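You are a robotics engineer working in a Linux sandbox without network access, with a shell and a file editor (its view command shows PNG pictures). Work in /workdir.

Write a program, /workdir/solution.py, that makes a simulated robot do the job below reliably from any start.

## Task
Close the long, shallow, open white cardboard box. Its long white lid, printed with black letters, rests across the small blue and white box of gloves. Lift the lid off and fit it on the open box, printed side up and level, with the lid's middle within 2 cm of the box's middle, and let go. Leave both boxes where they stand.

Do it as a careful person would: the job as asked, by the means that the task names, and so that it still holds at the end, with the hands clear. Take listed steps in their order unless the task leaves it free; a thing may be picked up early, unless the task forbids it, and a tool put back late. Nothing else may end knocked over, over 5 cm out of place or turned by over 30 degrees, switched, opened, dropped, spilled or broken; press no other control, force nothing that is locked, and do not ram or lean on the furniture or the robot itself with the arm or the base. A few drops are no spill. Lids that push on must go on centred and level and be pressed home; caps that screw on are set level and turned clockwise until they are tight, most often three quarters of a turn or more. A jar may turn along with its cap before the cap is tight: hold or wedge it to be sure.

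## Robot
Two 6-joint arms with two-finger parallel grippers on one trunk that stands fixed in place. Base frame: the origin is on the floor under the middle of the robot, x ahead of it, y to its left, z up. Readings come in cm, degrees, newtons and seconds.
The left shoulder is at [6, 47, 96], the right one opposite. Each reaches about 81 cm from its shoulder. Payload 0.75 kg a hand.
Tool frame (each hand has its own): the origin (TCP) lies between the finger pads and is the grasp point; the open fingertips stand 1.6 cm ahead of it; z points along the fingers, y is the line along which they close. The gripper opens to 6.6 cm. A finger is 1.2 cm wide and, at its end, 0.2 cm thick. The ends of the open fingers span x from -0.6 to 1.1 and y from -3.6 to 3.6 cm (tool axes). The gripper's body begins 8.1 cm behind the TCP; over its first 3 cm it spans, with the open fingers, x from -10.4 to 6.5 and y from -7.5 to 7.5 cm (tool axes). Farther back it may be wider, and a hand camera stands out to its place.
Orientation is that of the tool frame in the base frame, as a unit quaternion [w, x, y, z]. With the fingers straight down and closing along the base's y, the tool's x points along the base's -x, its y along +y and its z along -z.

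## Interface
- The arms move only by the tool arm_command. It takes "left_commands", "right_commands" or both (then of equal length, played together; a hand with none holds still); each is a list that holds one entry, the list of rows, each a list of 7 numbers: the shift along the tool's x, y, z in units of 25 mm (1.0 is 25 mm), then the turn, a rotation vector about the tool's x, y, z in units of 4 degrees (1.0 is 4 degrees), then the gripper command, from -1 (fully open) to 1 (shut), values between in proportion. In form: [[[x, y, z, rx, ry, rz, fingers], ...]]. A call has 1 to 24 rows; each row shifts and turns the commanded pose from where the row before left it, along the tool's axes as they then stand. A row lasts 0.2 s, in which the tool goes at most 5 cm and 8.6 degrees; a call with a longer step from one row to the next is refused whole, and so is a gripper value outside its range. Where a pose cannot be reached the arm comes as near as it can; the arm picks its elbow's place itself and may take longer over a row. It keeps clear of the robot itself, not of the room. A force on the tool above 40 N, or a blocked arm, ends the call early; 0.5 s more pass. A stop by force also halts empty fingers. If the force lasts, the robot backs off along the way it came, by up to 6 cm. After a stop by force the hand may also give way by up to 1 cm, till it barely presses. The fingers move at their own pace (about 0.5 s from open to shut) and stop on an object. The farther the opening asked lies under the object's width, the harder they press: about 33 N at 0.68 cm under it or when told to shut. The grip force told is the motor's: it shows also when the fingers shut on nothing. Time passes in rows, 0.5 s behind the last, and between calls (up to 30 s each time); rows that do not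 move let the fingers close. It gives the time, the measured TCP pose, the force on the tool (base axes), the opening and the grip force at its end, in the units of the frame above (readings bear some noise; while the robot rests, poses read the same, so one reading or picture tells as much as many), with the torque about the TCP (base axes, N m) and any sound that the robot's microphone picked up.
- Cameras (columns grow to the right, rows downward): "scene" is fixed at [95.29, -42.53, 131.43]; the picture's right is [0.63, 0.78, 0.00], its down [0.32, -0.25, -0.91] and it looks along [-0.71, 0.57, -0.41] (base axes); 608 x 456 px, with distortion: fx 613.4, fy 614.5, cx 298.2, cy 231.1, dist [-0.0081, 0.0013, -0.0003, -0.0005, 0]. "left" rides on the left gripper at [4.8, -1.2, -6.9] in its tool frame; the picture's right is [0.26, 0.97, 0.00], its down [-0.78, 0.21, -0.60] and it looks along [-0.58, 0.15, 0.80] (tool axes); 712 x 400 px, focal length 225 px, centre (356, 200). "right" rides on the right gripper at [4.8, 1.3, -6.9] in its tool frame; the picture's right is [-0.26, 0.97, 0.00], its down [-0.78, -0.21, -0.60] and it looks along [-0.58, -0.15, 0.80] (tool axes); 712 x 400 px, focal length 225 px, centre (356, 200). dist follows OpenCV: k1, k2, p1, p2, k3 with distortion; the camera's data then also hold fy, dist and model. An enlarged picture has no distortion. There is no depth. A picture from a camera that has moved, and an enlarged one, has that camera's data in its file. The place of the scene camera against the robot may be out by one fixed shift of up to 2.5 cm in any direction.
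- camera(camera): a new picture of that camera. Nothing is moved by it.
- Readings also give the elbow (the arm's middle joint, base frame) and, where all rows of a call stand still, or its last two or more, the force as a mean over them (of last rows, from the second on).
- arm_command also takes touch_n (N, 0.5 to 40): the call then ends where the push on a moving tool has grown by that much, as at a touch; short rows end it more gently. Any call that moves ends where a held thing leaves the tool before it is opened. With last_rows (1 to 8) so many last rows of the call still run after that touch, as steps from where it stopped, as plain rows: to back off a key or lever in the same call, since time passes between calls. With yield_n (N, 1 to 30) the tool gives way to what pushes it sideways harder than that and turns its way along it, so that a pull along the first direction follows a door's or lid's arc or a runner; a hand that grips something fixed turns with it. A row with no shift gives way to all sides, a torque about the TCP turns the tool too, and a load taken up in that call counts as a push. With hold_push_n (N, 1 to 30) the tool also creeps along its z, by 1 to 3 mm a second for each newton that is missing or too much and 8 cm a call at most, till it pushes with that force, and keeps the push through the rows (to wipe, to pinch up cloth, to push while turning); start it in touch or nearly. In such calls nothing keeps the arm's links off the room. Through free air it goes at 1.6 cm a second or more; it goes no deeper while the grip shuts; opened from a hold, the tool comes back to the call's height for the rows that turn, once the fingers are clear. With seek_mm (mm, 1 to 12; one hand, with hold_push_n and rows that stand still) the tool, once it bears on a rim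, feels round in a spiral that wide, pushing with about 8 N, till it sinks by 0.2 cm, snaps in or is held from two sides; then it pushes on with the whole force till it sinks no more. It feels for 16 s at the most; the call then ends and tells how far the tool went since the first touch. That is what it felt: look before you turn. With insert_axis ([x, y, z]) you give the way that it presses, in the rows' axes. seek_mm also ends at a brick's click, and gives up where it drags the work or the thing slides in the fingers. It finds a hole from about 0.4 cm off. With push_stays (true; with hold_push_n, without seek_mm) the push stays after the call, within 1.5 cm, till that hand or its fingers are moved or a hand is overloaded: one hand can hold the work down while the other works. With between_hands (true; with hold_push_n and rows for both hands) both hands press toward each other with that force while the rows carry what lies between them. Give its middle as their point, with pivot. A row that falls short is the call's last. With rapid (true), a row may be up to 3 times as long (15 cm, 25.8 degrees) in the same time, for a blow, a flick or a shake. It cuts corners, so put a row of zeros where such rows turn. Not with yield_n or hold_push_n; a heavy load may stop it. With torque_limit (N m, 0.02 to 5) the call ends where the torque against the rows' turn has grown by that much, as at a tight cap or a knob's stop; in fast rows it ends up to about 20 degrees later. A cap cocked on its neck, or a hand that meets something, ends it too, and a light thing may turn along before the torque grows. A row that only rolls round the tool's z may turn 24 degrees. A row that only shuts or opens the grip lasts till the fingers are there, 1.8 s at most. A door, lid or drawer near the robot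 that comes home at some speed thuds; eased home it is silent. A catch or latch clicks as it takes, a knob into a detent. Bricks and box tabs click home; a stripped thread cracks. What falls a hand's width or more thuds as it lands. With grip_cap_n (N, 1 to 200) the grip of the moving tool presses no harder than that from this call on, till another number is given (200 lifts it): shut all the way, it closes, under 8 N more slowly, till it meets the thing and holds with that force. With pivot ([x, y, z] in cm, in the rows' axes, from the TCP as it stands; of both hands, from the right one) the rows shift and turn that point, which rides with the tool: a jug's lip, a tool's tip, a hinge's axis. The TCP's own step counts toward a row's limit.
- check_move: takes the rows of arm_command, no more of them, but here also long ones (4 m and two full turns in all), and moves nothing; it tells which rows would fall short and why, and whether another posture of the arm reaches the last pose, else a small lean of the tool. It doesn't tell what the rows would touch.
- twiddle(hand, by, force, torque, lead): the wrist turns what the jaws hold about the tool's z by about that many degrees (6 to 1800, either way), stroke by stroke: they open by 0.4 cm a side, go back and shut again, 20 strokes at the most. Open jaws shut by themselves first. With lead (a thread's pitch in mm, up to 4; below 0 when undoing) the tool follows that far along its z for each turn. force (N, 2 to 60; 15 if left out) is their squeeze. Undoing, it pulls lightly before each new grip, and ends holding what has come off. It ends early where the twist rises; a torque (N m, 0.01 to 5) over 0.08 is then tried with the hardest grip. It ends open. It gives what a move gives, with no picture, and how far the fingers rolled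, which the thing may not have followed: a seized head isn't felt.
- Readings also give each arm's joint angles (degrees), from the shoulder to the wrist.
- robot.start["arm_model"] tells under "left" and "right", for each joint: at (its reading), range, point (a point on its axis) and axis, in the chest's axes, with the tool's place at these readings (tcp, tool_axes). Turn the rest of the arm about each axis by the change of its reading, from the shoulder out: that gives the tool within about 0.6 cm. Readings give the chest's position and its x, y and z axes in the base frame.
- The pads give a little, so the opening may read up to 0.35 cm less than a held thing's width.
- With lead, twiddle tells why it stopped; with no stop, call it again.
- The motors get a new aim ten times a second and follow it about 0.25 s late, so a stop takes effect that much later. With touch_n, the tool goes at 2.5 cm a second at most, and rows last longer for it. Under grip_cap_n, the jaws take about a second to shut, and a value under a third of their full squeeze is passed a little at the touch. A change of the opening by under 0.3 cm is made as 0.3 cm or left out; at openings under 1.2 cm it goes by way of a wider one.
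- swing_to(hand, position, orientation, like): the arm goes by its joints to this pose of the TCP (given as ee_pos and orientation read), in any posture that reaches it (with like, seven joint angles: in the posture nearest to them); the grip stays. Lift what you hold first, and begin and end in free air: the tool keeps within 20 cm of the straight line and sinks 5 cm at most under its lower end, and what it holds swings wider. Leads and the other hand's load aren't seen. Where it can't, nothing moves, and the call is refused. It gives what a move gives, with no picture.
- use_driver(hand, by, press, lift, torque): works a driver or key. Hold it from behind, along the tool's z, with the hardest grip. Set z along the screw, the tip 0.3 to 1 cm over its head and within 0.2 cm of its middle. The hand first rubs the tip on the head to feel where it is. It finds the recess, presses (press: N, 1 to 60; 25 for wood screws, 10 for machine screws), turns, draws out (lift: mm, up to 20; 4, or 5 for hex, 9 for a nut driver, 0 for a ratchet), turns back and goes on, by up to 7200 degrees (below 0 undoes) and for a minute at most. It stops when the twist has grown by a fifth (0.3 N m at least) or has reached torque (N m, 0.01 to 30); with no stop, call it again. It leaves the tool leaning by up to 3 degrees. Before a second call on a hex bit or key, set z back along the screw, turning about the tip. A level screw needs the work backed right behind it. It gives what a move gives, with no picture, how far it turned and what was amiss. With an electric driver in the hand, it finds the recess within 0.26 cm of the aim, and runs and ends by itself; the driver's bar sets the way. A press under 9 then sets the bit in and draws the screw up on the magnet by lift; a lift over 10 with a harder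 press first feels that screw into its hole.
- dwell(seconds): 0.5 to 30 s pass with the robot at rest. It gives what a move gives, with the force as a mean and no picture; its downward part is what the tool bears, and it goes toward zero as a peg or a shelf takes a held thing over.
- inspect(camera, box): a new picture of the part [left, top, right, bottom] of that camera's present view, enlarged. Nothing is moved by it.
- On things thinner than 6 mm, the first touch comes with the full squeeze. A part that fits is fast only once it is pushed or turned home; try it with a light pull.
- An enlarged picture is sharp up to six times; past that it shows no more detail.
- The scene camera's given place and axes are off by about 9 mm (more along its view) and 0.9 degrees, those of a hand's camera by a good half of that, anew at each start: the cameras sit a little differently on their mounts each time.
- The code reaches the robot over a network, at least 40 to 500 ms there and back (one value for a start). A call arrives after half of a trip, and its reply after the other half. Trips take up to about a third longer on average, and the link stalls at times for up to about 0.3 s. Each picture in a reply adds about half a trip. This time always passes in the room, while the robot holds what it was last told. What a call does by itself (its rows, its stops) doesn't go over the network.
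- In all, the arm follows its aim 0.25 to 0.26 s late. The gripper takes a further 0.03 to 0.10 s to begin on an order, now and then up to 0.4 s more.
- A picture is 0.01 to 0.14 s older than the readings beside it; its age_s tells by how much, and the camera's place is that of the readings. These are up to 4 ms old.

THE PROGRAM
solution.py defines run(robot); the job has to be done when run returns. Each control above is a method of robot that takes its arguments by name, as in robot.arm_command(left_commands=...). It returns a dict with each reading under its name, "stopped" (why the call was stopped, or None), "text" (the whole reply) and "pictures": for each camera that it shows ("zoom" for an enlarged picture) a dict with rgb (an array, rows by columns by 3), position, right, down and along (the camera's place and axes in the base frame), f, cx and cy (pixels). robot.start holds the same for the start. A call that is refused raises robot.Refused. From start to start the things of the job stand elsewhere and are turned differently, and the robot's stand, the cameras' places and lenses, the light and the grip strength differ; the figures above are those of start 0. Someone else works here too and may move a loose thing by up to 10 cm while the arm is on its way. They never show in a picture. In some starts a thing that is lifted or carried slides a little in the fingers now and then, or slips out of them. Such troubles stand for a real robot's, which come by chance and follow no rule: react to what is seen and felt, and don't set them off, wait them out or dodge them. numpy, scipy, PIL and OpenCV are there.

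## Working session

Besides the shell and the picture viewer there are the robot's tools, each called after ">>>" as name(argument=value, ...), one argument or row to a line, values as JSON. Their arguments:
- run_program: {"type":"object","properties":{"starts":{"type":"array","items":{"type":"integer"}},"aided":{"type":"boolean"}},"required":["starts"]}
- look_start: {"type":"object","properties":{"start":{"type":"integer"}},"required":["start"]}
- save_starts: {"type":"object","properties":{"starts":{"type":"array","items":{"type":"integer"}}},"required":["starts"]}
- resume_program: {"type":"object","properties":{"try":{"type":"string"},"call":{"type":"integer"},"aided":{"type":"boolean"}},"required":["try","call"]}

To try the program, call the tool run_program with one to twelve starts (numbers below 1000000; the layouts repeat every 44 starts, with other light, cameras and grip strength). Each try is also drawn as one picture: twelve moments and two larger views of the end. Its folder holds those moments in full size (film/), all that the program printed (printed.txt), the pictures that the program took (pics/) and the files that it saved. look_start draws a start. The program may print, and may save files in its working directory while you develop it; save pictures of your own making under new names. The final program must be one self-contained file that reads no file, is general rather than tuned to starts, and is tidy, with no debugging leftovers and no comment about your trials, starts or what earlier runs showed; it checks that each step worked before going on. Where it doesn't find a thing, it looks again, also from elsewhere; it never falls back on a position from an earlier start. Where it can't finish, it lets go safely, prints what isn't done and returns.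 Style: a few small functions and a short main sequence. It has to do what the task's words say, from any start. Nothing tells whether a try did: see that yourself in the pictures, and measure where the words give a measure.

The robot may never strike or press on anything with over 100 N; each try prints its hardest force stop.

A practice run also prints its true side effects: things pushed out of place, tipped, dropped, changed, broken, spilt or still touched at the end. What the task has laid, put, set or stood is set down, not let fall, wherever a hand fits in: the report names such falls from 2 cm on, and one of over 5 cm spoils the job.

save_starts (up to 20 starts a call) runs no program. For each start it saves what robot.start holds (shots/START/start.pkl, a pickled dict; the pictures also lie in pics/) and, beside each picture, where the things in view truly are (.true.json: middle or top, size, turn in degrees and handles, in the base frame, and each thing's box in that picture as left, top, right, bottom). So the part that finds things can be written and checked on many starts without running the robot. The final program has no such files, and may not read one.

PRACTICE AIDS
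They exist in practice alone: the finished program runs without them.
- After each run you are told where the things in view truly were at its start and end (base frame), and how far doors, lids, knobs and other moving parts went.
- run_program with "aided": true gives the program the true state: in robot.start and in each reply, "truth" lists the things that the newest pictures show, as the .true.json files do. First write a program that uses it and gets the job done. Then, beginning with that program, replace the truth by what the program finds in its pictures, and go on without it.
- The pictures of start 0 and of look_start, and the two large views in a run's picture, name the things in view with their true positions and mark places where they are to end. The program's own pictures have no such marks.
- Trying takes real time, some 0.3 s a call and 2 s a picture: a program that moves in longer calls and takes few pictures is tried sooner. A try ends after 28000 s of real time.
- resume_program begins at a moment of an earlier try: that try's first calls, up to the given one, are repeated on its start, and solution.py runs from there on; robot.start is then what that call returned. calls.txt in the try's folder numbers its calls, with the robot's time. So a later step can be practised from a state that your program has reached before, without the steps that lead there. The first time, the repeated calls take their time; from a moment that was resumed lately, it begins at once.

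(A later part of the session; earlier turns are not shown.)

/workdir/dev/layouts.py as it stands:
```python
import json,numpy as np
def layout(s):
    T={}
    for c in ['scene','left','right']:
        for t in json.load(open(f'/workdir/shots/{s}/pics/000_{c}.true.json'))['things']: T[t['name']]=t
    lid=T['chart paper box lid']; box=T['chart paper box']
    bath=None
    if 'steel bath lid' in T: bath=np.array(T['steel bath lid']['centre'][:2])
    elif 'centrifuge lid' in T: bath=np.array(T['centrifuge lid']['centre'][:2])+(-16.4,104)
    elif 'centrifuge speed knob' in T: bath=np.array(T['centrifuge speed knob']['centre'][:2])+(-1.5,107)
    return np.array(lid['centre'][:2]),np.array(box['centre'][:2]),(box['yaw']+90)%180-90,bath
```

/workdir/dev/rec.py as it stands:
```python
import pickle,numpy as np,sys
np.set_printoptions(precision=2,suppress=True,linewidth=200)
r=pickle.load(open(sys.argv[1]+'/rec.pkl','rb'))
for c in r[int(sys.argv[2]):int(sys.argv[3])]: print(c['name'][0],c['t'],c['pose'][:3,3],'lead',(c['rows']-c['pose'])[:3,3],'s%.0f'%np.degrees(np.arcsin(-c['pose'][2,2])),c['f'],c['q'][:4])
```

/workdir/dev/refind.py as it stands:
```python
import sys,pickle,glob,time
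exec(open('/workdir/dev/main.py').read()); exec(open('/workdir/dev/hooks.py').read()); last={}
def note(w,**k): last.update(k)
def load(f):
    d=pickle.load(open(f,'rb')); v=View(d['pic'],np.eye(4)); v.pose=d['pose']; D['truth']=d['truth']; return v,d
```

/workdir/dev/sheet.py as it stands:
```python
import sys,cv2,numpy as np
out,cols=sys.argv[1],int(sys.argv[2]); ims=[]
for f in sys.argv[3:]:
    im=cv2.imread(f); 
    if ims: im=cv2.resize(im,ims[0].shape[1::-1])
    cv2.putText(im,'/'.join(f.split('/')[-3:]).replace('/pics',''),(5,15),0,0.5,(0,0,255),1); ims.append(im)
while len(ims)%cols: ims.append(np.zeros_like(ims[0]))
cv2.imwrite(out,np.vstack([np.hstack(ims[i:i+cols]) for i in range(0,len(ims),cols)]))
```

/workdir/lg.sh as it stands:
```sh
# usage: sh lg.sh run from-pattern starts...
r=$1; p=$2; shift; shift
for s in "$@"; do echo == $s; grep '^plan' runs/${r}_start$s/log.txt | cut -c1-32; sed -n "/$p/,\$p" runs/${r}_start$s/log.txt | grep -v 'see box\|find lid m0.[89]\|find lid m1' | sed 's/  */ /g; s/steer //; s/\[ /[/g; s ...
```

>>> run_program(
  starts=[45,46,48,50,51,57,26,27,28,29,30,31],
  aided=true,
)

```text
start 45: the program ran to its end; ended at 236 s after 154 calls; force stops 0; side effects: none; picture: runs/044_start45/film.png
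truly, at the start (base frame, cm): chart paper box lid middle [49.0, -12.0, 98.2], turned 0.0 degrees; chart paper box middle [45.3, 19.5, 91.6], turned 13.0 degrees; centrifuge power button middle [53.7, -61.4, 92.6], slid to -0.0 (shut 0.0, open 0.2); centrifuge speed knob middle [53.0, -56.0, 93.2], turned to 0.0 degrees (shut 0.0, open 270.0); centrifuge lid middle [67.9, -53.0, 107.6], turned to -0.0 degrees (shut 0.0, open 100.0); box of nitrile gloves middle [49.0, -12.0, 93.3], turned -90.0 degrees; centrifuge middle [68.2, -53.0, 98.0], turned -90.0 degrees
truly, at the end (base frame, cm): chart paper box lid middle [44.6, 19.2, 93.4], turned 14.0 degrees; chart paper box middle [44.1, 19.1, 91.6], turned 14.0 degrees; warming bath return hose middle [62.3, 38.0, 128.3]; steel bath lid middle [51.5, 51.0, 120.7], turned -90.0 degrees
truly, parts that move: centrifuge power button slides from 0 (shut) to 2 (open) mm: -0 at the start, -0 to -0 on the way, -0 at the end; centrifuge speed knob turns from 0 (shut) to 270 (open) degrees: 0 at the start, 0 to 0 on the way, 0 at the end; centrifuge lid turns from 0 (shut) to 100 (open) degrees: -0 at the start, -0 to -0 on the way, -0 at the end
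Trouble: the lid is not where it was
Trouble: the lid is not where it was
Trouble: the lid is not where it was
Trouble: the lid is not where it was
Trouble: the lid is not where it was
Trouble: the lid is not where it was
Not done: the lid is not seated on the box.

start 46: the program ran to its end; ended at 164 s after 128 calls; force stops 0; side effects: none; picture: runs/044_start46/film.png
truly, at the start (base frame, cm): chart paper box lid middle [54.0, -9.0, 98.2], turned 0.0 degrees; chart paper box middle [65.2, 16.2, 91.6], turned -5.0 degrees; box of nitrile gloves middle [54.0, -9.0, 93.3], turned -90.0 degrees; centrifuge speed knob middle [58.1, -36.0, 93.2], turned to 0.0 degrees (shut 0.0, open 270.0)
truly, at the end (base frame, cm): chart paper box lid middle [65.3, 16.7, 91.9], turned -3.0 degrees; chart paper box middle [65.2, 16.7, 91.6], turned -3.0 degrees; box of nitrile gloves middle [54.0, -9.0, 93.3], turned -90.0 degrees; centrifuge lid middle [72.9, -33.0, 107.6], turned to -0.0 degrees (shut 0.0, open 100.0); centrifuge speed knob middle [58.1, -36.0, 93.2], turned to 0.0 degrees (shut 0.0, open 270.0); centrifuge middle [73.2, -33.0, 98.0], turned -90.0 degrees
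truly, parts that move: centrifuge speed knob turns from 0 (shut) to 270 (open) degrees: 0 at the start, 0 to 0 on the way, 0 at the end; centrifuge lid turns from 0 (shut) to 100 (open) degrees: -0 at the start, -0 to -0 on the way, -0 at the end; centrifuge power button slides from 0 (shut) to 2 (open) mm: -0 at the start, -0 to -0 on the way, -0 at the end

start 48: the program ran to its end; ended at 190 s after 125 calls; force stops 0; side effects: none; picture: runs/044_start48/film.png
truly, at the start (base frame, cm): chart paper box lid middle [44.0, -7.9, 98.2], turned 0.0 degrees; chart paper box middle [39.0, 19.4, 91.6], turned -22.0 degrees; centrifuge power button middle [48.7, -61.4, 92.6], slid to -0.0 (shut 0.0, open 0.2); centrifuge lid middle [62.9, -53.0, 107.6], turned to -0.0 degrees (shut 0.0, open 100.0); box of nitrile gloves middle [44.0, -7.9, 93.3], turned -90.0 degrees; centrifuge middle [63.2, -53.0, 98.0], turned -90.0 degrees; warming bath return hose middle [57.3, 38.0, 128.3]; steel bath lid middle [46.5, 51.0, 120.7], turned -90.0 degrees
truly, at the end (base frame, cm): chart paper box lid middle [37.8, 19.6, 91.9], turned -21.0 degrees; chart paper box middle [37.8, 19.7, 91.6], turned -21.0 degrees; box of nitrile gloves middle [44.0, -7.9, 93.3], turned -90.0 degrees; steel bath lid middle [46.5, 51.0, 120.7], turned -90.0 degrees
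truly, parts that move: centrifuge power button slides from 0 (shut) to 2 (open) mm: -0 at the start, -0 to -0 on the way, -0 at the end; centrifuge lid turns from 0 (shut) to 100 (open) degrees: -0 at the start, -0 to -0 on the way, -0 at the end; centrifuge speed knob turns from 0 (shut) to 270 (open) degrees: 0 at the start, 0 to 0 on the way, 0 at the end

start 50: the program ran to its end; ended at 132 s after 88 calls; force stops 0; side effects: none; picture: runs/044_start50/film.png
truly, at the start (base frame, cm): chart paper box lid middle [49.0, -13.7, 98.2], turned 0.0 degrees; chart paper box middle [44.0, 12.2, 91.6], turned -159.0 degrees; centrifuge power button middle [53.7, -66.4, 92.6], slid to -0.0 (shut 0.0, open 0.2); centrifuge speed knob middle [53.1, -61.0, 93.2], turned to 0.0 degrees (shut 0.0, open 270.0); box of nitrile gloves middle [49.0, -13.7, 93.3], turned -90.0 degrees; centrifuge lid middle [67.9, -58.0, 107.6], turned to -0.0 degrees (shut 0.0, open 100.0); centrifuge middle [68.2, -58.0, 98.0], turned -90.0 degrees; steel bath lid middle [51.5, 46.0, 120.7], turned -90.0 degrees
truly, at the end (base frame, cm): chart paper box lid middle [42.3, 11.8, 91.9], turned 22.0 degrees; chart paper box middle [42.2, 11.8, 91.6], turned -158.0 degrees; steel bath lid middle [51.5, 46.0, 120.7], turned -90.0 degrees; warming bath return hose middle [62.3, 33.0, 128.3]; box of nitrile gloves middle [49.0, -13.7, 93.3], turned -90.0 degrees
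truly, parts that move: centrifuge power button slides from 0 (shut) to 2 (open) mm: -0 at the start, -0 to -0 on the way, -0 at the end; centrifuge speed knob turns from 0 (shut) to 270 (open) degrees: 0 at the start, 0 to 0 on the way, 0 at the end; centrifuge lid turns from 0 (shut) to 100 (open) degrees: -0 at the start, -0 to -0 on the way, -0 at the end

start 51: the program ran to its end; ended at 121 s after 82 calls; force stops 0; side effects: none; picture: runs/044_start51/film.png
truly, at the start (base frame, cm): chart paper box lid middle [59.2, -3.0, 98.2], turned 0.0 degrees; chart paper box middle [51.9, 26.8, 91.6], turned 6.0 degrees; centrifuge speed knob middle [53.0, -41.0, 93.2], turned to 0.0 degrees (shut 0.0, open 270.0); box of nitrile gloves middle [59.2, -3.0, 93.3], turned -90.0 degrees; centrifuge lid middle [67.9, -38.0, 107.6], turned to -0.0 degrees (shut 0.0, open 100.0); centrifuge middle [68.2, -38.0, 98.0], turned -90.0 degrees
truly, at the end (base frame, cm): chart paper box lid middle [51.3, 26.9, 91.9], turned 9.0 degrees; chart paper box middle [51.2, 26.9, 91.6], turned 9.0 degrees; box of nitrile gloves middle [59.2, -3.0, 93.3], turned -90.0 degrees
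truly, parts that move: centrifuge speed knob turns from 0 (shut) to 270 (open) degrees: 0 at the start, 0 to 0 on the way, 0 at the end; centrifuge lid turns from 0 (shut) to 100 (open) degrees: -0 at the start, -0 to -0 on the way, -0 at the end

start 57: the program ran to its end; ended at 177 s after 108 calls; force stops 0; side effects: none; picture: runs/044_start57/film.png
truly, at the start (base frame, cm): chart paper box lid middle [49.0, -7.2, 98.2], turned 0.0 degrees; chart paper box middle [50.0, 17.5, 91.6], turned -21.0 degrees; centrifuge power button middle [53.7, -56.4, 92.6], slid to -0.0 (shut 0.0, open 0.2); centrifuge speed knob middle [53.1, -51.0, 93.2], turned to 0.0 degrees (shut 0.0, open 270.0); box of nitrile gloves middle [49.0, -7.2, 93.3], turned -90.0 degrees; centrifuge lid middle [67.9, -48.0, 107.6], turned to -0.0 degrees (shut 0.0, open 100.0); centrifuge middle [68.2, -48.0, 98.0], turned -90.0 degrees; warming bath return hose middle [62.3, 43.0, 128.3]; steel bath lid middle [51.5, 56.0, 120.7], turned -90.0 degrees
truly, at the end (base frame, cm): chart paper box lid middle [49.4, 18.2, 91.9], turned -18.0 degrees; chart paper box middle [49.3, 18.2, 91.6], turned -18.0 degrees; box of nitrile gloves middle [49.0, -7.2, 93.3], turned -90.0 degrees; steel bath lid middle [51.5, 56.0, 120.7], turned -90.0 degrees; warming bath return hose middle [62.3, 43.0, 128.3]
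truly, parts that move: centrifuge power button slides from 0 (shut) to 2 (open) mm: -0 at the start, -0 to -0 on the way, -0 at the end; centrifuge speed knob turns from 0 (shut) to 270 (open) degrees: 0 at the start, 0 to 0 on the way, 0 at the end; centrifuge lid turns from 0 (shut) to 100 (open) degrees: -0 at the start, -0 to -0 on the way, -0 at the end

start 26: the program ran to its end; ended at 270 s after 138 calls; force stops 0; side effects: none; picture: runs/044_start26/film.png
truly, at the start (base frame, cm): chart paper box lid middle [39.2, -8.0, 98.2], turned 0.0 degrees; chart paper box middle [43.3, 19.5, 91.6], turned 165.0 degrees; centrifuge speed knob middle [53.1, -46.0, 93.2], turned to 0.0 degrees (shut 0.0, open 270.0); box of nitrile gloves middle [39.2, -8.0, 93.3], turned -90.0 degrees; centrifuge lid middle [67.9, -43.0, 107.6], turned to -0.0 degrees (shut 0.0, open 100.0); centrifuge middle [68.2, -43.0, 98.0], turned -90.0 degrees
truly, at the end (base frame, cm): chart paper box lid middle [42.7, 19.8, 91.9], turned -14.0 degrees; chart paper box middle [42.6, 19.9, 91.6], turned 166.0 degrees; box of nitrile gloves middle [39.2, -8.0, 93.3], turned -90.0 degrees
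truly, parts that move: centrifuge speed knob turns from 0 (shut) to 270 (open) degrees: 0 at the start, 0 to 0 on the way, 0 at the end; centrifuge lid turns from 0 (shut) to 100 (open) degrees: -0 at the start, -0 to -0 on the way, -0 at the end; centrifuge power button slides from 0 (shut) to 2 (open) mm: -0 at the start, -0 to -0 on the way, -0 at the end

start 27: the program ran to its end; ended at 160 s after 87 calls; force stops 0; side effects: none; picture: runs/044_start27/film.png
truly, at the start (base frame, cm): chart paper box lid middle [54.0, -1.8, 98.2], turned 0.0 degrees; chart paper box middle [49.8, 17.6, 91.6], turned 178.0 degrees; box of nitrile gloves middle [54.0, -1.8, 93.3], turned -90.0 degrees
truly, at the end (base frame, cm): chart paper box lid middle [49.1, 18.1, 91.9], turned 0.0 degrees; chart paper box middle [49.0, 18.0, 91.6], turned 180.0 degrees; box of nitrile gloves middle [54.0, -1.8, 93.3], turned -90.0 degrees
truly, parts that move: centrifuge lid turns from 0 (shut) to 100 (open) degrees: -0 at the start, -0 to -0 on the way, -0 at the end; centrifuge speed knob turns from 0 (shut) to 270 (open) degrees: 0 at the start, 0 to 0 on the way, 0 at the end; centrifuge power button slides from 0 (shut) to 2 (open) mm: -0 at the start, -0 to -0 on the way, -0 at the end

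start 28: the program ran to its end; ended at 198 s after 128 calls; force stops 0; side effects: none; picture: runs/044_start28/film.png
truly, at the start (base frame, cm): chart paper box lid middle [64.9, -18.0, 98.2], turned 0.0 degrees; chart paper box middle [62.7, 13.4, 91.6], turned -28.0 degrees; centrifuge power button middle [58.7, -61.4, 92.6], slid to -0.0 (shut 0.0, open 0.2); centrifuge speed knob middle [58.0, -56.0, 93.2], turned to 0.0 degrees (shut 0.0, open 270.0)
truly, at the end (base frame, cm): chart paper box lid middle [62.8, 14.1, 91.9], turned -26.0 degrees; chart paper box middle [62.7, 14.1, 91.6], turned -26.0 degrees; box of nitrile gloves middle [64.9, -18.0, 93.3], turned -90.0 degrees; steel bath lid middle [56.5, 51.0, 120.7], turned -90.0 degrees
truly, parts that move: centrifuge power button slides from 0 (shut) to 2 (open) mm: -0 at the start, -0 to -0 on the way, -0 at the end; centrifuge speed knob turns from 0 (shut) to 270 (open) degrees: 0 at the start, 0 to 0 on the way, 0 at the end; centrifuge lid turns from 0 (shut) to 100 (open) degrees: -0 at the start, -0 to -0 on the way, -0 at the end

start 29: the program ran to its end; ended at 279 s after 220 calls; force stops 0; side effects: shelf cover lid on the floor; shelf cover was pushed out of place; shelf cover lid was dropped, not set down; picture: runs/044_start29/film.png
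truly, at the start (base frame, cm): chart paper box lid middle [54.0, -9.7, 98.2], turned 0.0 degrees; chart paper box middle [58.6, 16.2, 91.6], turned -178.0 degrees; centrifuge power button middle [58.7, -61.4, 92.6], slid to -0.0 (shut 0.0, open 0.2); box of nitrile gloves middle [54.0, -9.7, 93.3], turned -90.0 degrees; centrifuge lid middle [72.9, -53.0, 107.6], turned to -0.0 degrees (shut 0.0, open 100.0); centrifuge middle [73.2, -53.0, 98.0], turned -90.0 degrees
truly, at the end (base frame, cm): chart paper box lid middle [48.6, 0.2, 1.6], turned 67.0 degrees; chart paper box middle [34.1, 5.4, 1.6], turned -109.0 degrees; warming bath return hose middle [67.3, 38.0, 128.3]; steel bath lid middle [56.5, 51.0, 120.7], turned -90.0 degrees
truly, parts that move: centrifuge power button slides from 0 (shut) to 2 (open) mm: -0 at the start, -0 to -0 on the way, -0 at the end; centrifuge lid turns from 0 (shut) to 100 (open) degrees: -0 at the start, -0 to -0 on the way, -0 at the end
Not done: the lid is not seated on the box.

start 30: the program ran to its end; ended at 172 s after 107 calls; force stops 0; side effects: none; picture: runs/044_start30/film.png
truly, at the start (base frame, cm): chart paper box lid middle [34.3, -13.0, 98.2], turned 0.0 degrees; chart paper box middle [39.5, 24.3, 91.6], turned 5.0 degrees; box of nitrile gloves middle [34.3, -13.0, 93.3], turned -90.0 degrees; warming bath return hose middle [57.3, 43.0, 128.3]; steel bath lid middle [46.5, 56.0, 120.7], turned -90.0 degrees
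truly, at the end (base frame, cm): chart paper box lid middle [38.0, 24.4, 91.9], turned 7.0 degrees; chart paper box middle [37.9, 24.3, 91.6], turned 7.0 degrees; box of nitrile gloves middle [34.3, -13.0, 93.3], turned -90.0 degrees
truly, parts that move: centrifuge lid turns from 0 (shut) to 100 (open) degrees: -0 at the start, -0 to -0 on the way, -0 at the end; centrifuge speed knob turns from 0 (shut) to 270 (open) degrees: 0 at the start, 0 to 0 on the way, 0 at the end; centrifuge power button slides from 0 (shut) to 2 (open) mm: -0 at the start, -0 to -0 on the way, -0 at the end

start 31: the program ran to its end; ended at 103 s after 56 calls; force stops 0; side effects: none; picture: runs/044_start31/film.png
truly, at the start (base frame, cm): chart paper box lid middle [44.0, 6.5, 98.2], turned 0.0 degrees; chart paper box middle [54.4, 31.3, 91.6], turned -178.0 degrees; box of nitrile gloves middle [44.0, 6.5, 93.3], turned -90.0 degrees; warming bath return hose middle [57.3, 48.0, 128.3]; steel bath lid middle [46.5, 61.0, 120.7], turned -90.0 degrees
truly, at the end (base frame, cm): chart paper box lid middle [44.0, 6.5, 98.2], turned 0.0 degrees; chart paper box middle [54.4, 31.3, 91.6], turned -178.0 degrees; warming bath return hose middle [57.3, 48.0, 128.3]; box of nitrile gloves middle [44.0, 6.5, 93.3], turned -90.0 degrees; steel bath lid middle [46.5, 61.0, 120.7], turned -90.0 degrees
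truly, parts that move: centrifuge lid turns from 0 (shut) to 100 (open) degrees: -0 at the start, -0 to -0 on the way, -0 at the end
Trouble: the box is nowhere to be seen
Trouble: the box is nowhere to be seen
Trouble: the box is nowhere to be seen
Not done: the lid is not seated on the box.
```

```bash
cd /workdir; sh lg.sh 044 lifted 29 | cut -c1-170 | head -90
```

```text
== 29
plan right ((0, 30, 1), 0) [53.1
lifted 47.8 [36.55 -9.57 101.01] s3 w 3.18 19.6 L[54.1 -10.3 101.4] y-2 t1 z[99.4 103.4] B[58.6 16.2] y-178.0
 far [-0.83 -5.21 4.77] near [-0.79 -3.48 4.81] -2.8 0.1 1.0 gap 2.53 w 3.18 bite 1.8 L[58.0 11.9 99.6] y0 t1 z[97.9 101.4] B[58.6 16.2] y-178.0
 far [-0.95 -3.85 5.36] near [-0.94 -3.6 4.89] -0.4 -0.8 -0.7 gap 1.23 w 3.18 bite 1.9 L[57.8 12.5 99.9] y2 t1 z[97.9 102.0] B[58.6 16.2] y-178.0
 far [0.82 -0.94 4.37] near [0.87 -2.34 5.7] 2.2 2.1 6.7 gap 0.56 w 3.18 bite 1.8 L[59.6 14.5 99.9] y5 t7 z[96.9 102.9] B[58.6 16.2] y-178.0
stands match=0.65 in_view=0.39
 far [0.96 -0.7 2.34] near [1.2 -2.31 6.15] 2.6 6.1 7.1 gap 0.72 w 3.18 bite 1.8 L[59.9 14.6 99.1] y5 t9 z[94.8 103.4] B[58.6 16.2] y-178.0
 far [1.07 -0.93 2.7] near [1.31 -2.43 6.53] 2.4 6.1 7.3 gap 0.34 w 3.18 bite 1.8 L[60.1 14.5 99.5] y5 t9 z[95.1 103.8] B[58.6 16.2] y-178.0
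 far [0.75 -1.35 -0.04] near [1.01 -2.25 4.18] 1.4 6.8 5.9 gap 1.49 w 3.15 bite 1.8 L[59.8 14.3 96.9] y4 t9 z[92.5 101.2] B[58.6 16.2] y-178.0
 far [0.64 -0.9 0.47] near [0.88 -2.14 4.45] 2.0 6.4 6.4 gap 0.89 w 3.15 bite 1.8 L[59.7 14.6 97.2] y4 t9 z[93.0 101.5] B[58.6 16.2] y-178.0
 far [0.61 -0.66 1.23] near [0.83 -2.1 4.93] 2.3 5.9 6.8 gap 0.36 w 3.15 bite 1.8 L[59.6 14.8 97.9] y5 t9 z[93.7 102.1] B[58.6 16.2] y-178.0
 far [0.61 -0.5 0.23] near [0.81 -1.59 3.86] 1.8 5.8 7.0 gap 0.32 w 3.15 bite 1.8 L[59.6 15.1 96.8] y4 t9 z[92.7 101.0] B[58.6 16.2] y-178.0
 far [-0.02 0.57 -1.41] near [0.19 -0.54 2.36] 1.8 6.0 6.6 gap 0.43 w 3.15 bite 1.8 L[58.9 16.1 95.3] y4 t9 z[91.1 99.5] B[58.5 16.5] y-177.0
 far [-0.6 0.87 -2.72] near [-0.25 -0.25 2.15] 1.8 7.8 0.4 gap 0.58 w 3.15 bite 1.8 L[58.4 16.6 94.5] y4 t8 z[90.4 98.5] B[58.2 16.5] y-176.0
opened 0.1 83.0 [40.89 15.64 98.54] s9 w 6.57 0.5 L[58.2 16.5 94.3] y4 t8 z[90.1 98.5] B[57.7 16.5] y-176.0
tilt 83.0 [40.89 15.64 98.54] s9 w 6.57 0.5 L[58.2 16.5 94.3] y4 t8 z[90.1 98.5] B[57.7 16.5] y-176.0
tilt 87.0 [40.79 16.01 98.08] s21 w 6.57 0.5 L[58.1 16.5 94.1] y4 t7 z[90.2 98.0] B[57.7 16.5] y-176.0
tilt 90.0 [40.27 16.07 97.72] s31 w 6.57 0.2 L[58.1 16.5 93.4] y4 t5 z[90.2 96.6] B[57.7 16.5] y-176.0
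tilt 93.4 [39.6 16.24 98.03] s43 w 6.57 0.0 L[58.1 16.5 93.4] y4 t5 z[90.2 96.6] B[57.7 16.5] y-176.0
tilt 96.0 [37.08 16.81 97.17] s45 w 6.57 0.0 L[58.1 16.5 93.4] y4 t5 z[90.2 96.6] B[57.7 16.5] y-176.0
end [-0.36 0.32 1.89] ypr 1.9 5.1 0.6 L[58.1 16.5 93.4] y4 t5 z[90.2 96.6] B[57.7 16.5] y-176.0
squarest hold=(0, 30, 1) margin=-0.030824378927363227
31 near m0.69 v0.00 off [0.16 -0.3 0.02] ypr 0.4 -1.3 0.9
before 111.2 [40.97 14.08 95.2] s38 w 6.6 0.3 L[57.9 16.0 93.4] y6 t5 z[90.2 96.6] B[57.4 15.9] y-175.0
touch 112.8 [41.49 14.33 96.17] s36 w 6.57 0.3 L[58.1 16.0 93.4] y6 t5 z[90.2 96.6] B[57.6 16.0] y-175.0
closed 114.8 [41.67 14.42 96.31] s35 w 4.35 0.1 L[59.1 16.1 93.4] y5 t5 z[90.2 96.6] B[58.4 16.1] y-175.0
rock 123.2 [40.89 14.06 96.09] s26 w 4.2 0.0 L[59.0 15.9 93.3] y6 t5 z[90.1 96.5] B[58.1 15.9] y-174.0
away 127.4 [37.27 10.92 97.74] s28 w 6.57 0.1 L[55.6 14.5 93.4] y9 t5 z[90.1 96.6] B[54.8 14.4] y-171.0
32 find lid m0.07 sat0.00 [58.46 16.96 92.78] ypr 3.0 -0.1 -0.9 off [0.23 -0.26 -0.04]
33 find lid m0.07 sat0.03 [58.2 16.94 93.72] ypr 3.0 3.6 -1.0 off [-0.11 -0.26 2.07]
end [-2.99 -1.61 1.92] ypr 7.0 5.2 0.6 L[55.6 14.5 93.4] y9 t5 z[90.1 96.6] B[54.8 14.4] y-171.0
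squarest hold=(0, 7.5, 1) margin=14.286296889884547
36 find lid m0.70 sat0.00 [56.56 14.75 94.96] ypr 11.6 3.4 0.7 off [0.74 -1.22 -0.6]
36 near m0.48 v0.00 off [0.88 -1.45 -0.37] ypr 0.6 -3.8 0.7
before 143.0 [38.61 12.01 95.34] s43 w 6.6 0.5 L[58.1 14.8 93.3] y10 t5 z[90.1 96.5] B[57.0 14.7] y-171.0
touch 144.4 [38.66 11.02 95.31] s43 w 6.6 0.6 L[58.1 14.3 93.3] y11 t5 z[90.1 96.5] B[57.0 14.1] y-169.0
closed 147.1 [39.12 10.76 96.04] s43 w 4.47 3.4 L[57.8 14.0 93.3] y12 t5 z[90.1 96.5] B[56.7 13.8] y-169.0
rock 155.5 [38.18 10.12 95.5] s32 w 4.41 2.5 L[56.8 13.4 93.3] y12 t5 z[90.1 96.5] B[55.8 13.2] y-168.0
away 159.3 [33.74 8.33 97.31] s33 w 6.6 0.1 L[55.9 13.1 93.3] y13 t5 z[90.1 96.6] B[54.9 12.9] y-168.0
37 find lid m0.00 sat0.00 
38 find lid m0.48 sat0.13 [55.29 15.68 91.44] ypr 4.0 -5.7 -8.9 off [-0.11 0. -3.09]
end [-2.78 -3.04 1.86] ypr 10.2 5.1 0.6 L[55.9 13.1 93.3] y13 t5 z[90.1 96.6] B[54.9 12.9] y-168.0
squarest hold=(0, 0, 1) margin=16.08118227750012
41 find lid m0.00 sat0.00 
41 near m0.44 v0.00 off [0.72 -1.46 -0.41] ypr -0.1 -4.3 -0.1
before 174.1 [39.06 9.58 95.3] s44 w 6.6 0.0 L[57.4 13.6 93.3] y12 t5 z[90.1 96.6] B[56.2 13.4] y-168.0
touch 175.2 [39.21 9.54 95.12] s43 w 6.6 0.1 L[57.4 13.6 93.3] y12 t5 z[90.1 96.5] B[56.2 13.4] y-168.0
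closed 181.2 [39.52 9.45 95.43] s42 w 5.7 6.5 L[57.5 13.5 93.3] y13 t5 z[90.1 96.5] B[56.2 13.3] y-168.0
rock 189.6 [39.14 9. 94.67] s31 w 5.91 8.4 L[57.0 12.9 93.3] y13 t5 z[90.1 96.5] B[55.9 12.8] y-167.0
away 193.9 [34.24 7.04 94.38] s30 w 6.6 0.0 L[51.8 11.6 93.4] y14 t5 z[90.2 96.6] B[51.3 11.4] y-166.0
42 find lid m0.62 sat0.11 [53.86 12.85 94.11] ypr 9.7 10.9 -4.3 off [-2.24 0.59 1.4]
end [-7.01 -4.38 1.85] ypr 11.3 4.9 0.5 L[51.8 11.6 93.4] y14 t5 z[90.2 96.6] B[51.3 11.4] y-166.0
squarest hold=(0, 0, 1) margin=30.522366085369796
45 find lid m0.00 sat0.00 
45 near m0.80 v0.00 off [0.17 -0.63 -0.09] ypr 0.4 0.4 0.5
before 207.4 [33.73 6.68 95.2] s44 w 6.6 0.2 L[51.8 11.3 93.3] y14 t5 z[90.1 96.5] B[50.3 11.0] y-166.0
touch 208.8 [33.6 6.67 94.95] s42 w 6.6 0.9 L[51.6 11.3 93.3] y14 t5 z[90.0 96.5] B[50.1 11.0] y-166.0
closed 214.7 [33.33 6.78 94.94] s42 w 6.6 8.0 L[51.3 11.4 93.3] y14 t5 z[90.0 96.5] B[49.9 11.0] y-166.0
rock 223.2 [32.4 6.57 94.27] s30 w 6.6 8.7 L[50.2 11.0 93.3] y14 t5 z[90.1 96.5] B[49.0 10.7] y-166.0
away 226.4 [27.52 4.47 94.4] s33 w 6.6 0.1 L[45.6 9.2 94.9] y14 t2 z[92.8 97.0] B[44.6 8.9] y-166.0
46 find lid m0.33 sat0.12 [52.3 12.34 95.95] ypr 12.0 5.7 -5.0 off [0.39 0.63 1.91]
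47 find lid m0.29 sat0.09 [52.34 11.81 93.54] ypr 14.4 0.6 -3.0 off [0.7 -0.62 -2.08]
end [-13.5 -6.44 2.91] ypr 11.8 0.9 -0.6 L[45.5 9.2 94.4] y14 t1 z[92.3 96.4] B[44.5 8.9] y-165.0
squarest hold=(0, 0, 1) margin=34.61588361998068
49 find lid m0.60 sat0.00 [43.47 9.99 93.86] ypr 25.2 3.0 1.7 off [-2.18 -1.62 -0.78]
51 find lid m0.00 sat0.00 
51 near m0.59 v0.00 off [0.8 -1.51 -0.33] ypr 0.9 -2.3 0.9
before 241.7 [26.56 2.58 95.06] s44 w 6.6 0.0 L[42.0 9.9 93.4] y21 t5 z[90.1 96.6] B[41.2 9.5] y-159.0
touch 243.1 [24.07 2.79 93.66] s44 w 6.6 0.1 L[39.5 10.1 97.8] y22 t21 z[89.3 106.2] B[39.5 9.6] y-157.0
closed 245.3 [23.17 3.01 92.7] s44 w 4.32 0.0 L[35.8 10.1 100.4] y28 t44 z[86.0 114.9] B[36.5 9.7] y-149.0
rock 253.7 [22.69 1.64 91.77] s33 w 4.38 1.0 L[34.5 11.6 98.3] y42 t42 z[84.9 111.8] B[35.1 11.0] y-135.0
away 257.7 [18.1 -0.52 90.7] s35 w 6.57 0.0 L[43.3 3.4 8.9] y69 t112 z[2.0 15.9] B[34.1 5.4] y-109.0
52 find lid m0.09 sat0.01 [44.2 9.13 90.55] ypr -1.4 5.4 -2.8 off [-1.27 0.67 -0.56]
53 find lid m0.09 sat0.01 [44.29 8.87 89.29] ypr 1.1 -0.8 -7.5 off [-1.13 -0.51 -3.74]
54 find lid m0.34 sat0.01 [46.6 -2.61 95.63] ypr -15.5 -8.3 -1.3 off [1.91 -6.95 0.27]
55 find lid m0.08 sat0.01 [44.41 8.91 89.86] ypr 1.1 2.6 -7.6 off [-1.09 -0.48 -2.1]
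56 find lid m0.08 sat0.01 [45.24 9.96 91.97] ypr 1.0 -0.3 -0.1 off [-0.14 0.77 -0.91]
57 find lid m0.06 sat0.03 [44.87 9.91 93.7] ypr 13.1 -2.6 1.7 off [-0.29 0.85 -2.81]
58 find lid m0.07 sat0.00 [44.08 10.02 92.87] ypr 7.9 10.9 -5.5 off [-1.08 2.53 0.6]
59 find lid m0.41 sat0.00 [49.26 -1.05 93.65] ypr 1.2 7.9 8.3 off [1.55 -7.01 0.4]
60 find lid m0.05 sat0.05 [44.49 10.3 94.56] ypr 12.4 -0.5 2.4 off [-0.67 1.56 -1.28]
61 find lid m0.44 sat0.01 [49.42 1.06 93.83] ypr 0.1 0.4 1.7 off [2.34 -4.84 -1.75]
62 find lid m0.09 sat0.02 [44.51 8.95 90.36] ypr -0.8 6.4 -3.6 off [-0.98 0.27 -0.41]
63 find lid m0.08 sat0.01 [45.05 9.62 91.44] ypr -0.1 3.5 -1.6 off [-0.42 0.75 -0.24]
64 find lid m0.41 sat0.00 [49.42 12.16 96.07] ypr 0.0 0.3 4.1 off [4.13 3.21 3.39]
65 find lid m0.09 sat0.00 [45.04 7.53 88.48] ypr -0.8 5.7 2.0 off [-0.51 -1.03 -2.53]
66 find lid m0.35 sat0.04 [49.16 6.9 86.87] ypr -0.1 9.3 -1.2 off [3.6 -2.16 -3.01]
67 find lid m0.03 sat0.00 [45.84 10.16 96.] ypr 16.5 -0.3 -0.2 off [0.58 -0.28 0.21]
68 find lid m0.06 sat0.00 [44.77 9.34 90.93] ypr 11.0 7.1 -4.0 off [-0.69 0.83 -2.54]
```

View /workdir/runs/044_start29/film.png

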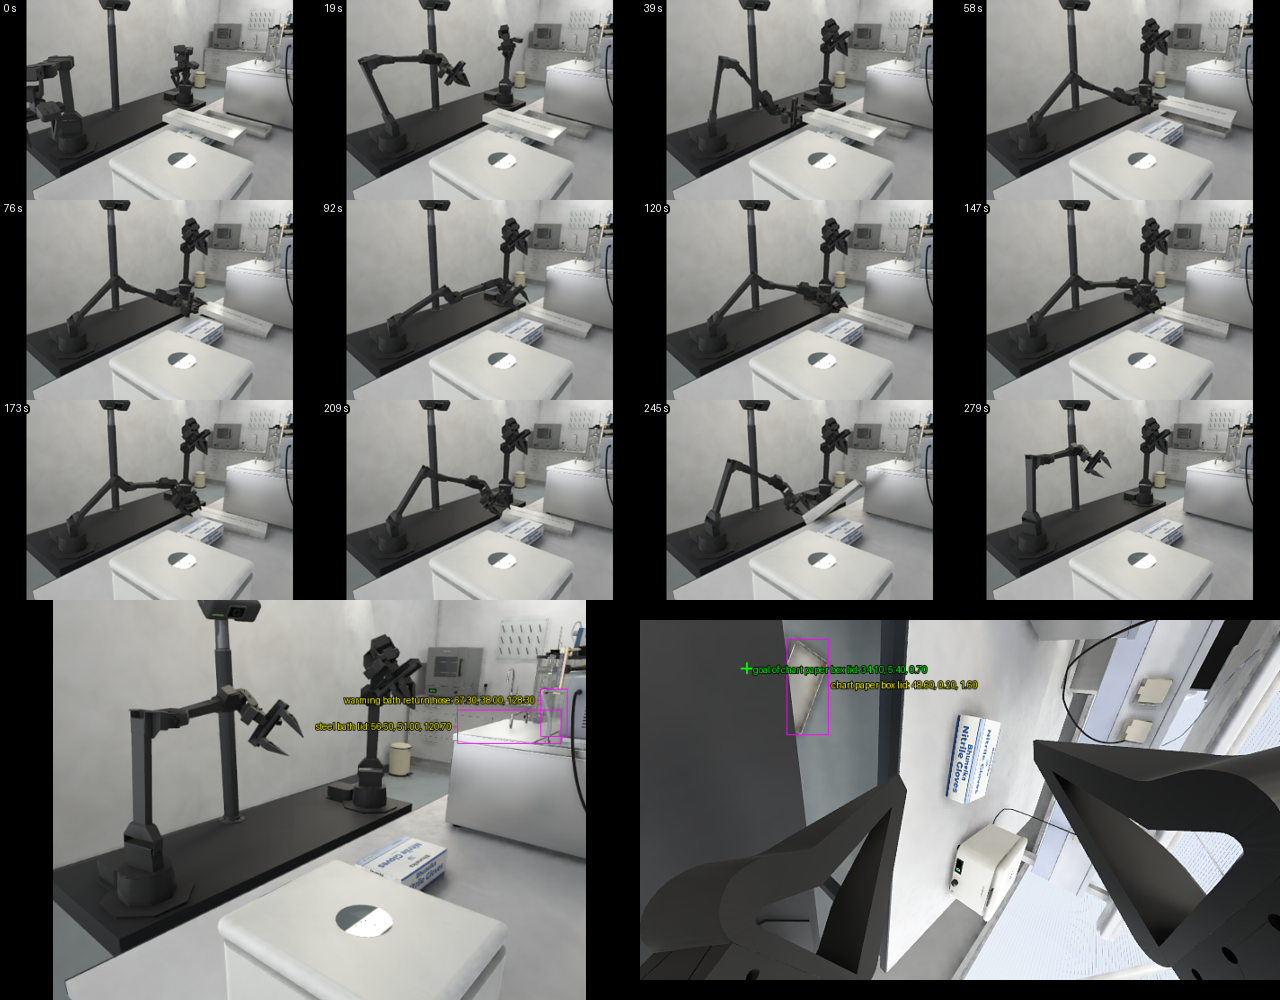

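```bash
cd /workdir; python3 dev/rec.py runs/044_start29 30 92 | cut -c1-140
```

```text
r 75.6 [41.01 15.52 96.8 ] lead [-0.28  0.14  4.28] s8 [-0.3, -0.7, -8.0] [69.2, 48.7, 0.0, 64.1]
r 77.7 [40.94 15.56 96.95] lead [-0.21  0.1   4.13] s8 [3.0, 5.6, -8.8] [69.2, 48.6, 0.0, 64.0]
r 79.2 [40.88 15.61 99.15] lead [-0.17  0.01  4.24] s8 [0.3, -0.4, -8.3] [69.3, 46.7, 0.0, 63.2]
r 80.4 [40.9  15.64 98.65] lead [-0.03  0.2   0.97] s9 [-4.8, -14.8, 3.2] [69.3, 47.2, 0.0, 63.0]
r 81.6 [40.9  15.65 98.51] lead [-0.12 -0.25  3.68] s9 [9.5, 21.3, -6.2] [69.3, 47.3, 0.0, 63.1]
r 83.0 [40.89 15.64 98.54] lead [-0.11 -0.24  3.65] s9 [8.2, 20.8, -6.0] [69.3, 47.2, 0.0, 63.2]
r 85.8 [40.73 16.09 99.33] lead [ 0.17 -0.25  3.71] s20 [-0.6, -3.4, -6.3] [69.1, 46.9, 0.0, 55.0]
r 87.0 [40.79 16.01 98.08] lead [ 0.16 -0.09  0.5 ] s21 [0.1, 2.2, 4.8] [68.9, 47.6, 0.0, 54.9]
r 88.8 [40.26 16.34 97.82] lead [ 0.19 -0.04  1.1 ] s31 [-9.1, -25.5, -1.4] [68.7, 50.5, 0.0, 44.0]
r 90.0 [40.27 16.07 97.72] lead [ 0.04 -0.12  3.89] s31 [10.0, 30.6, -0.4] [68.7, 50.2, 0.0, 44.6]
r 92.0 [39.87 16.62 97.48] lead [0.15 0.17 1.16] s41 [-4.0, -10.2, 1.3] [68.1, 63.2, 0.0, 14.4]
r 93.4 [39.6  16.24 98.03] lead [0.26 0.46 3.15] s43 [-0.1, -2.4, -4.1] [67.9, 62.9, 0.0, 13.2]
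r 94.8 [37.11 16.85 97.2 ] lead [0.11 0.56 3.72] s45 [2.6, 6.6, -3.6] [70.0, 63.1, 0.0, 13.4]
r 96.0 [37.08 16.81 97.17] lead [0.9  0.29 4.21] s45 [1.7, 1.6, -4.7] [70.1, 63.0, 0.0, 13.6]
r 100.8 [ 30.95  11.13 103.69] lead [1.01 0.31 4.47] s28 [5.5, 21.2, -0.6] [78.5, 30.6, 0.0, 70.1]
r 102.0 [ 31.51   9.26 103.94] lead [1.36 0.3  4.32] s29 [3.3, 13.9, -2.1] [77.8, 27.9, 0.0, 73.9]
r 105.4 [39.81 14.13 98.17] lead [0.97 0.56 1.92] s36 [-8.5, -19.6, -0.5] [66.0, 42.9, 0.0, 54.9]
r 106.8 [38.69 15.18 96.05] lead [0.68 0.66 2.05] s37 [-7.9, -21.1, 0.4] [67.2, 45.4, 0.0, 54.0]
r 110.0 [41.23 15.1  95.56] lead [0.94 0.2  1.76] s36 [-11.5, -23.6, -0.9] [64.8, 48.2, 0.0, 49.8]
r 111.2 [40.97 14.08 95.2 ] lead [ 1.07 -0.09  3.54] s38 [9.5, 25.4, 0.8] [64.7, 46.3, 0.0, 53.3]
r 112.8 [41.49 14.33 96.17] lead [1.05 0.25 1.89] s36 [-9.8, -20.3, 1.0] [64.6, 46.3, 0.0, 52.6]
r 114.8 [41.67 14.42 96.31] lead [0.87 0.16 1.75] s35 [-4.0, -7.8, 1.4] [64.5, 46.5, 0.0, 52.3]
r 120.2 [41.28 14.25 96.14] lead [0.31 0.23 1.94] s29 [10.1, 16.7, 4.0] [65.9, 44.8, 0.0, 59.0]
r 123.2 [40.89 14.06 96.09] lead [0.2  0.37 1.98] s26 [7.5, 15.3, 2.8] [66.8, 44.0, 0.0, 62.4]
r 125.4 [41.2  13.99 97.04] lead [-0.11  0.44  1.03] s26 [-1.1, -9.3, 2.0] [66.6, 43.4, 0.0, 62.1]
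r 127.4 [37.27 10.92 97.74] lead [0.69 0.34 4.35] s28 [8.5, 18.8, -3.9] [69.1, 34.0, 0.0, 76.1]
r 132.6 [ 27.97   7.53 101.87] lead [1.03 0.87 5.07] s30 [-0.4, 1.5, -8.4] [83.3, 29.4, 0.0, 74.7]
r 134.0 [ 28.75   8.19 104.54] lead [1.52 0.88 4.17] s28 [-1.3, -4.4, -5.1] [82.7, 29.4, 0.0, 70.6]
r 137.3 [37.25 11.64 98.04] lead [1.08 0.52 2.08] s42 [-8.9, -26.1, -4.5] [71.7, 46.4, 0.0, 45.4]
r 138.7 [36.1  11.65 95.35] lead [0.35 0.26 0.68] s44 [0.9, 0.2, 7.9] [72.8, 48.0, 0.0, 46.6]
r 141.6 [38.   12.09 95.31] lead [1.11 0.01 0.81] s43 [-10.5, -22.2, 3.8] [71.1, 50.6, 0.0, 42.1]
r 143.0 [38.61 12.01 95.34] lead [ 1.26 -0.1   1.06] s43 [-8.0, -18.1, 2.6] [70.4, 51.0, 0.0, 41.3]
r 144.4 [38.66 11.02 95.31] lead [ 0.92 -0.13  2.18] s43 [6.3, 25.1, 7.9] [70.2, 48.3, 0.0, 46.4]
r 147.1 [39.12 10.76 96.04] lead [0.46 0.13 1.45] s43 [5.7, 14.9, 9.0] [69.8, 47.6, 0.0, 46.7]
r 152.5 [38.71 10.35 95.7 ] lead [-0.09  0.35  1.73] s36 [8.0, 15.3, 4.5] [71.6, 45.1, 0.0, 55.6]
r 155.5 [38.18 10.12 95.5 ] lead [-0.06  0.48  1.88] s32 [7.0, 12.5, 3.9] [72.8, 44.0, 0.0, 60.4]
r 157.3 [38.2  10.12 95.54] lead [-0.08  0.48  1.84] s31 [1.0, 3.0, 1.3] [72.8, 44.0, 0.0, 60.5]
r 159.3 [33.74  8.33 97.31] lead [0.58 0.51 4.42] s33 [6.7, 20.7, -2.2] [76.7, 36.5, 0.0, 69.6]
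r 164.2 [ 28.17   5.65 103.58] lead [1.12 0.63 4.48] s29 [3.5, 19.9, -1.6] [83.2, 25.6, 0.0, 78.2]
r 165.6 [ 29.38   5.77 104.58] lead [1.34 0.98 3.5 ] s28 [-2.8, -9.4, -3.5] [81.9, 25.5, 0.0, 76.9]
r 168.9 [37.64  9.5  97.31] lead [0.92 0.45 2.12] s43 [-8.6, -24.2, -5.3] [71.6, 45.4, 0.0, 48.3]
r 170.2 [37.66  8.88 95.23] lead [ 0.5  -0.02  1.  ] s44 [5.3, 23.0, 12.4] [71.6, 46.7, 0.0, 49.3]
r 172.9 [38.93  9.57 95.33] lead [0.83 0.11 1.2 ] s44 [-9.4, -24.5, 1.0] [70.3, 49.2, 0.0, 44.3]
r 174.1 [39.06  9.58 95.3 ] lead [0.99 0.28 1.57] s44 [-10.8, -21.5, 1.6] [70.2, 49.3, 0.0, 44.2]
r 175.2 [39.21  9.54 95.12] lead [ 0.56 -0.48 -1.04] s43 [1.9, 17.1, 19.5] [70.3, 48.6, 0.0, 46.4]
r 181.2 [39.52  9.45 95.43] lead [ 0.25 -0.39 -1.35] s42 [1.5, 10.2, 16.8] [70.1, 48.5, 0.0, 46.4]
r 186.6 [39.42  9.19 95.12] lead [-0.24 -0.28 -1.12] s35 [5.6, 13.0, 14.8] [71.5, 46.3, 0.0, 54.8]
r 189.6 [39.14  9.   94.67] lead [-0.26 -0.16 -0.72] s31 [6.9, 18.6, 15.4] [72.5, 46.0, 0.0, 58.8]
r 191.9 [39.04  9.22 95.15] lead [-0.16 -0.38 -1.2 ] s30 [1.6, 5.6, 0.7] [72.8, 45.9, 0.0, 58.7]
r 193.9 [34.24  7.04 94.38] lead [0.44 0.73 4.02] s30 [6.0, 18.9, -3.6] [77.1, 39.0, 0.0, 72.8]
r 198.2 [ 23.92   3.54 103.2 ] lead [1.7  1.49 5.37] s29 [1.0, 17.6, -2.3] [88.1, 20.4, 0.0, 87.6]
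r 199.5 [ 25.36   3.39 103.65] lead [2.02 1.94 4.88] s29 [-2.1, -5.8, -4.3] [86.4, 20.3, 0.0, 86.8]
r 202.4 [31.68  7.19 97.54] lead [1.29 0.98 2.77] s43 [-5.2, -19.1, -1.7] [76.8, 34.4, 0.0, 67.7]
r 203.6 [31.84  6.37 95.17] lead [0.73 0.24 1.67] s44 [0.6, 13.7, 11.5] [76.6, 35.8, 0.0, 69.2]
r 206.1 [33.35  6.48 95.2 ] lead [1.05 0.46 1.64] s44 [-4.3, -3.7, 8.1] [74.8, 36.0, 0.0, 68.8]
r 207.4 [33.73  6.68 95.2 ] lead [0.99 0.55 1.83] s44 [-6.2, -19.1, 2.7] [74.4, 36.7, 0.0, 67.6]
r 208.8 [33.6   6.67 94.95] lead [-1.58  0.41 -0.73] s42 [8.2, 14.4, 21.4] [75.3, 36.9, 0.0, 68.8]
r 214.7 [33.33  6.78 94.94] lead [-1.31  0.3  -0.72] s42 [6.3, 8.8, 21.4] [75.5, 36.8, 0.0, 69.0]
r 220.2 [32.72  6.61 94.51] lead [-1.36  0.29 -0.57] s34 [8.5, 8.9, 20.2] [77.7, 36.3, 0.0, 75.0]
r 223.2 [32.4   6.57 94.27] lead [-1.36  0.24 -0.47] s30 [8.5, 6.0, 18.3] [78.9, 36.7, 0.0, 77.3]
r 224.4 [32.32  6.53 94.23] lead [-1.28  0.28 -0.43] s30 [7.8, 10.7, 18.2] [79.0, 36.7, 0.0, 77.4]
r 226.4 [27.52  4.47 94.4 ] lead [0.11 0.76 3.85] s33 [4.3, 15.4, 0.7] [83.7, 31.7, 0.0, 84.4]
```

```bash
cd /workdir; cat dev/tplan.py | head -40; for r in runs/02[2678]_* runs/044_*; do echo -n "${r#runs/}:"; grep '^plan' $r/log.txt | tail -1 | cut -c5-30 | cut -d'[' -f1 | tr -d '\n'; done; echo
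```

```text
exec(open('/workdir/dev/refind.py').read()); exec(open('/workdir/dev/layouts.py').read())
import multiprocessing as mp
def job(s):
    l,b,y,bath=layout(s); lid=frame([*l,LID_Z]); box=frame([*b,RIM_Z],[0,0,y]); t=time.time(); o=f'{s} {l} {b} {y:.0f}:'
    for k in range(3):
        w=plan(lid,box); o+=f' {w.hand} {w.hold} sw{w.swivel} end{w.lid[0,0]:.0f} c{w.cost:.1f} |'
        if not w.swivel: break
        lid=swivelled(w.lid,w.swivel)
    return o+f' {time.time()-t:.0f}s'
for o in mp.Pool(2).map(job,range(32)): print(o)
022_start0: left ((0, -15, -1), 0) 022_start10: left ((0, 15, 1), 0) 022_start3: right ((0, 0, -1), 0) 022_start5: left ((0, 15, 1), 0) 022_start8: left ((0, -30, -1), 0) 022_start9: left ((-3, 45, 1), 0) 026_start11: right ((0, 30, 1), 0) 026_start12: left ((0, 15, 1), 0) 026_start14: left ((0, 15, 1), 0) 027_start0: left ((0, -15, -1), 0) 027_start15: left ((0, 15, 1), 0) 027_start16: left ((0, 15, 1), 0) 027_start17: right ((-3, 30, 1), 0) 027_start3: right ((0, 0, -1), 0) 028_start0: left ((0, -15, -1), 0) 028_start18: right ((0, -45, -1), 0) 028_start19: left ((-3, 15, 1), 0) 028_start20: left ((-3, 0, 1), 0) 028_start21: left ((-3, -30, -1), 0) 028_start22: left ((0, 0, 1), 0) 028_start23: left ((0, -15, -1), 0) 028_start24: left ((0, -15, -1), 0) 028_start25: left ((0, 60, 1), 0) 044_start26: left ((0, 15, 1), 0) 044_start27: left ((0, -15, -1), 0) 044_start28: left ((0, 30, 1), 0) 044_start29: right ((0, 30, 1), 0) 044_start30: left ((0, 0, 1), 0) 044_start31:044_start45: right ((0, 30, 1), 0) 044_start46: left ((0, 15, 1), 0) 044_start48: left ((0, 30, 1), 0) 044_start50: right ((0, 0, -1), 0) 044_start51: left ((0, -15, -1), 0) 044_start57: left ((0, 15, 1), 0) 
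```

```bash
cd /workdir; sh lg.sh 044 '^end' 45 | cut -c1-150 | head -12; grep -n find runs/044_start31/log.txt | head -12 | cut -c1-120; ls runs/044_start45/d*.jpg | tail -32 | head -8
```

```text
== 45
plan right ((0, 30, 1), 0) [ 50.
end [-0.18 -0.09 1.9] ypr 0.6 5.3 0.6 L[44.6 19.2 93.4] y14 t5 z[90.2 96.6] B[44.1 19.1] y14.0
squarest hold=(0, 0, 1) margin=20.406962160871167
42 find lid m0.51 sat0.00 [45.02 16.39 97.62] ypr 5.6 -4.7 -1.7 off [-0.06 -0.11 -0.31]
43 find lid m0.36 sat0.00 [42.57 19.79 99.94] ypr 19.7 -10.0 6.4 off [-1.23 -0.15 0.64]
44 find lid m0.40 sat0.00 [43.59 19.26 98.84] ypr 16.1 -7.4 4.5 off [-0.67 0.04 0.19]
trouble text=the lid is not where it was
end [-0.18 -0.07 1.91] ypr 0.6 5.4 0.6 L[44.6 19.2 93.4] y14 t5 z[90.2 96.6] B[44.1 19.1] y14.0
squarest hold=(0, 0, 1) margin=20.32416291884349
46 find lid m0.53 sat0.00 [45.17 16.42 97.51] ypr 5.4 -4.7 -1.5 off [0.08 -0.09 -0.47]
47 find lid m0.55 sat0.00 [44.86 16.3 97.62] ypr 5.8 -4.5 -1.4 off [-0.24 -0.21 -0.22]
4:1 find box m0.41 sat0.07 [57.39 27.23 91.37] ypr -0.3 1.3 0.1 
5:2 find box m0.00 sat0.00  
6:3 find box m0.38 sat0.00 [44.25  7.72 89.85] ypr -3.8 0.1 -3.1 
7:4 find box m0.31 sat0.00 [63.83 15.7  85.6 ] ypr -1.0 9.7 2.7 
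8:5 find box m0.38 sat0.00 [37.55  8.02 87.99] ypr -2.4 1.0 4.6 
9:6 find box m0.29 sat0.00 [52.99  8.64 89.09] ypr -7.6 8.6 1.0 
10:7 find box m0.36 sat0.01 [44.01  7.15 87.51] ypr -3.6 -0.6 -11.2 
11:8 find box m0.42 sat0.02 [60.84 -4.56 85.87] ypr -1.8 10.6 0.6 
13:9 find box m0.52 sat0.02 [57.39 27.48 91.21] ypr -1.3 0.3 -0.6 
14:10 find box m0.49 sat0.00 [57.42 27.29 91.3 ] ypr -1.1 0.5 -1.5 
15:11 find box m0.58 sat0.01 [57.48 30.64 91.02] ypr -1.5 -0.1 -1.5 
16:12 find box m0.49 sat0.00 [57.43 27.28 91.31] ypr -1.2 0.4 -1.5 
runs/044_start45/d34_lid.jpg
runs/044_start45/d35_lid.jpg
runs/044_start45/d36_lid.jpg
runs/044_start45/d37_lid.jpg
runs/044_start45/d38_lid.jpg
runs/044_start45/d39_lid.jpg
runs/044_start45/d40_lid.jpg
runs/044_start45/d41_lid.jpg
```

```bash
cd /workdir; python3 dev/sheet.py /tmp/s.png 3 runs/044_start45/d4[234]_lid.jpg runs/044_start31/d0[135]_box.jpg runs/044_start31/d09_box.jpg runs/044_start31/d1[01]_box.jpg; cat dev/layouts.py | head -30
```

```text
import json,numpy as np
def layout(s):
    T={}
    for c in ['scene','left','right']:
        for t in json.load(open(f'/workdir/shots/{s}/pics/000_{c}.true.json'))['things']: T[t['name']]=t
    lid=T['chart paper box lid']; box=T['chart paper box']
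    bath=None
    if 'steel bath lid' in T: bath=np.array(T['steel bath lid']['centre'][:2])
    elif 'centrifuge lid' in T: bath=np.array(T['centrifuge lid']['centre'][:2])+(-16.4,104)
    elif 'centrifuge speed knob' in T: bath=np.array(T['centrifuge speed knob']['centre'][:2])+(-1.5,107)
    return np.array(lid['centre'][:2]),np.array(box['centre'][:2]),(box['yaw']+90)%180-90,bath
```

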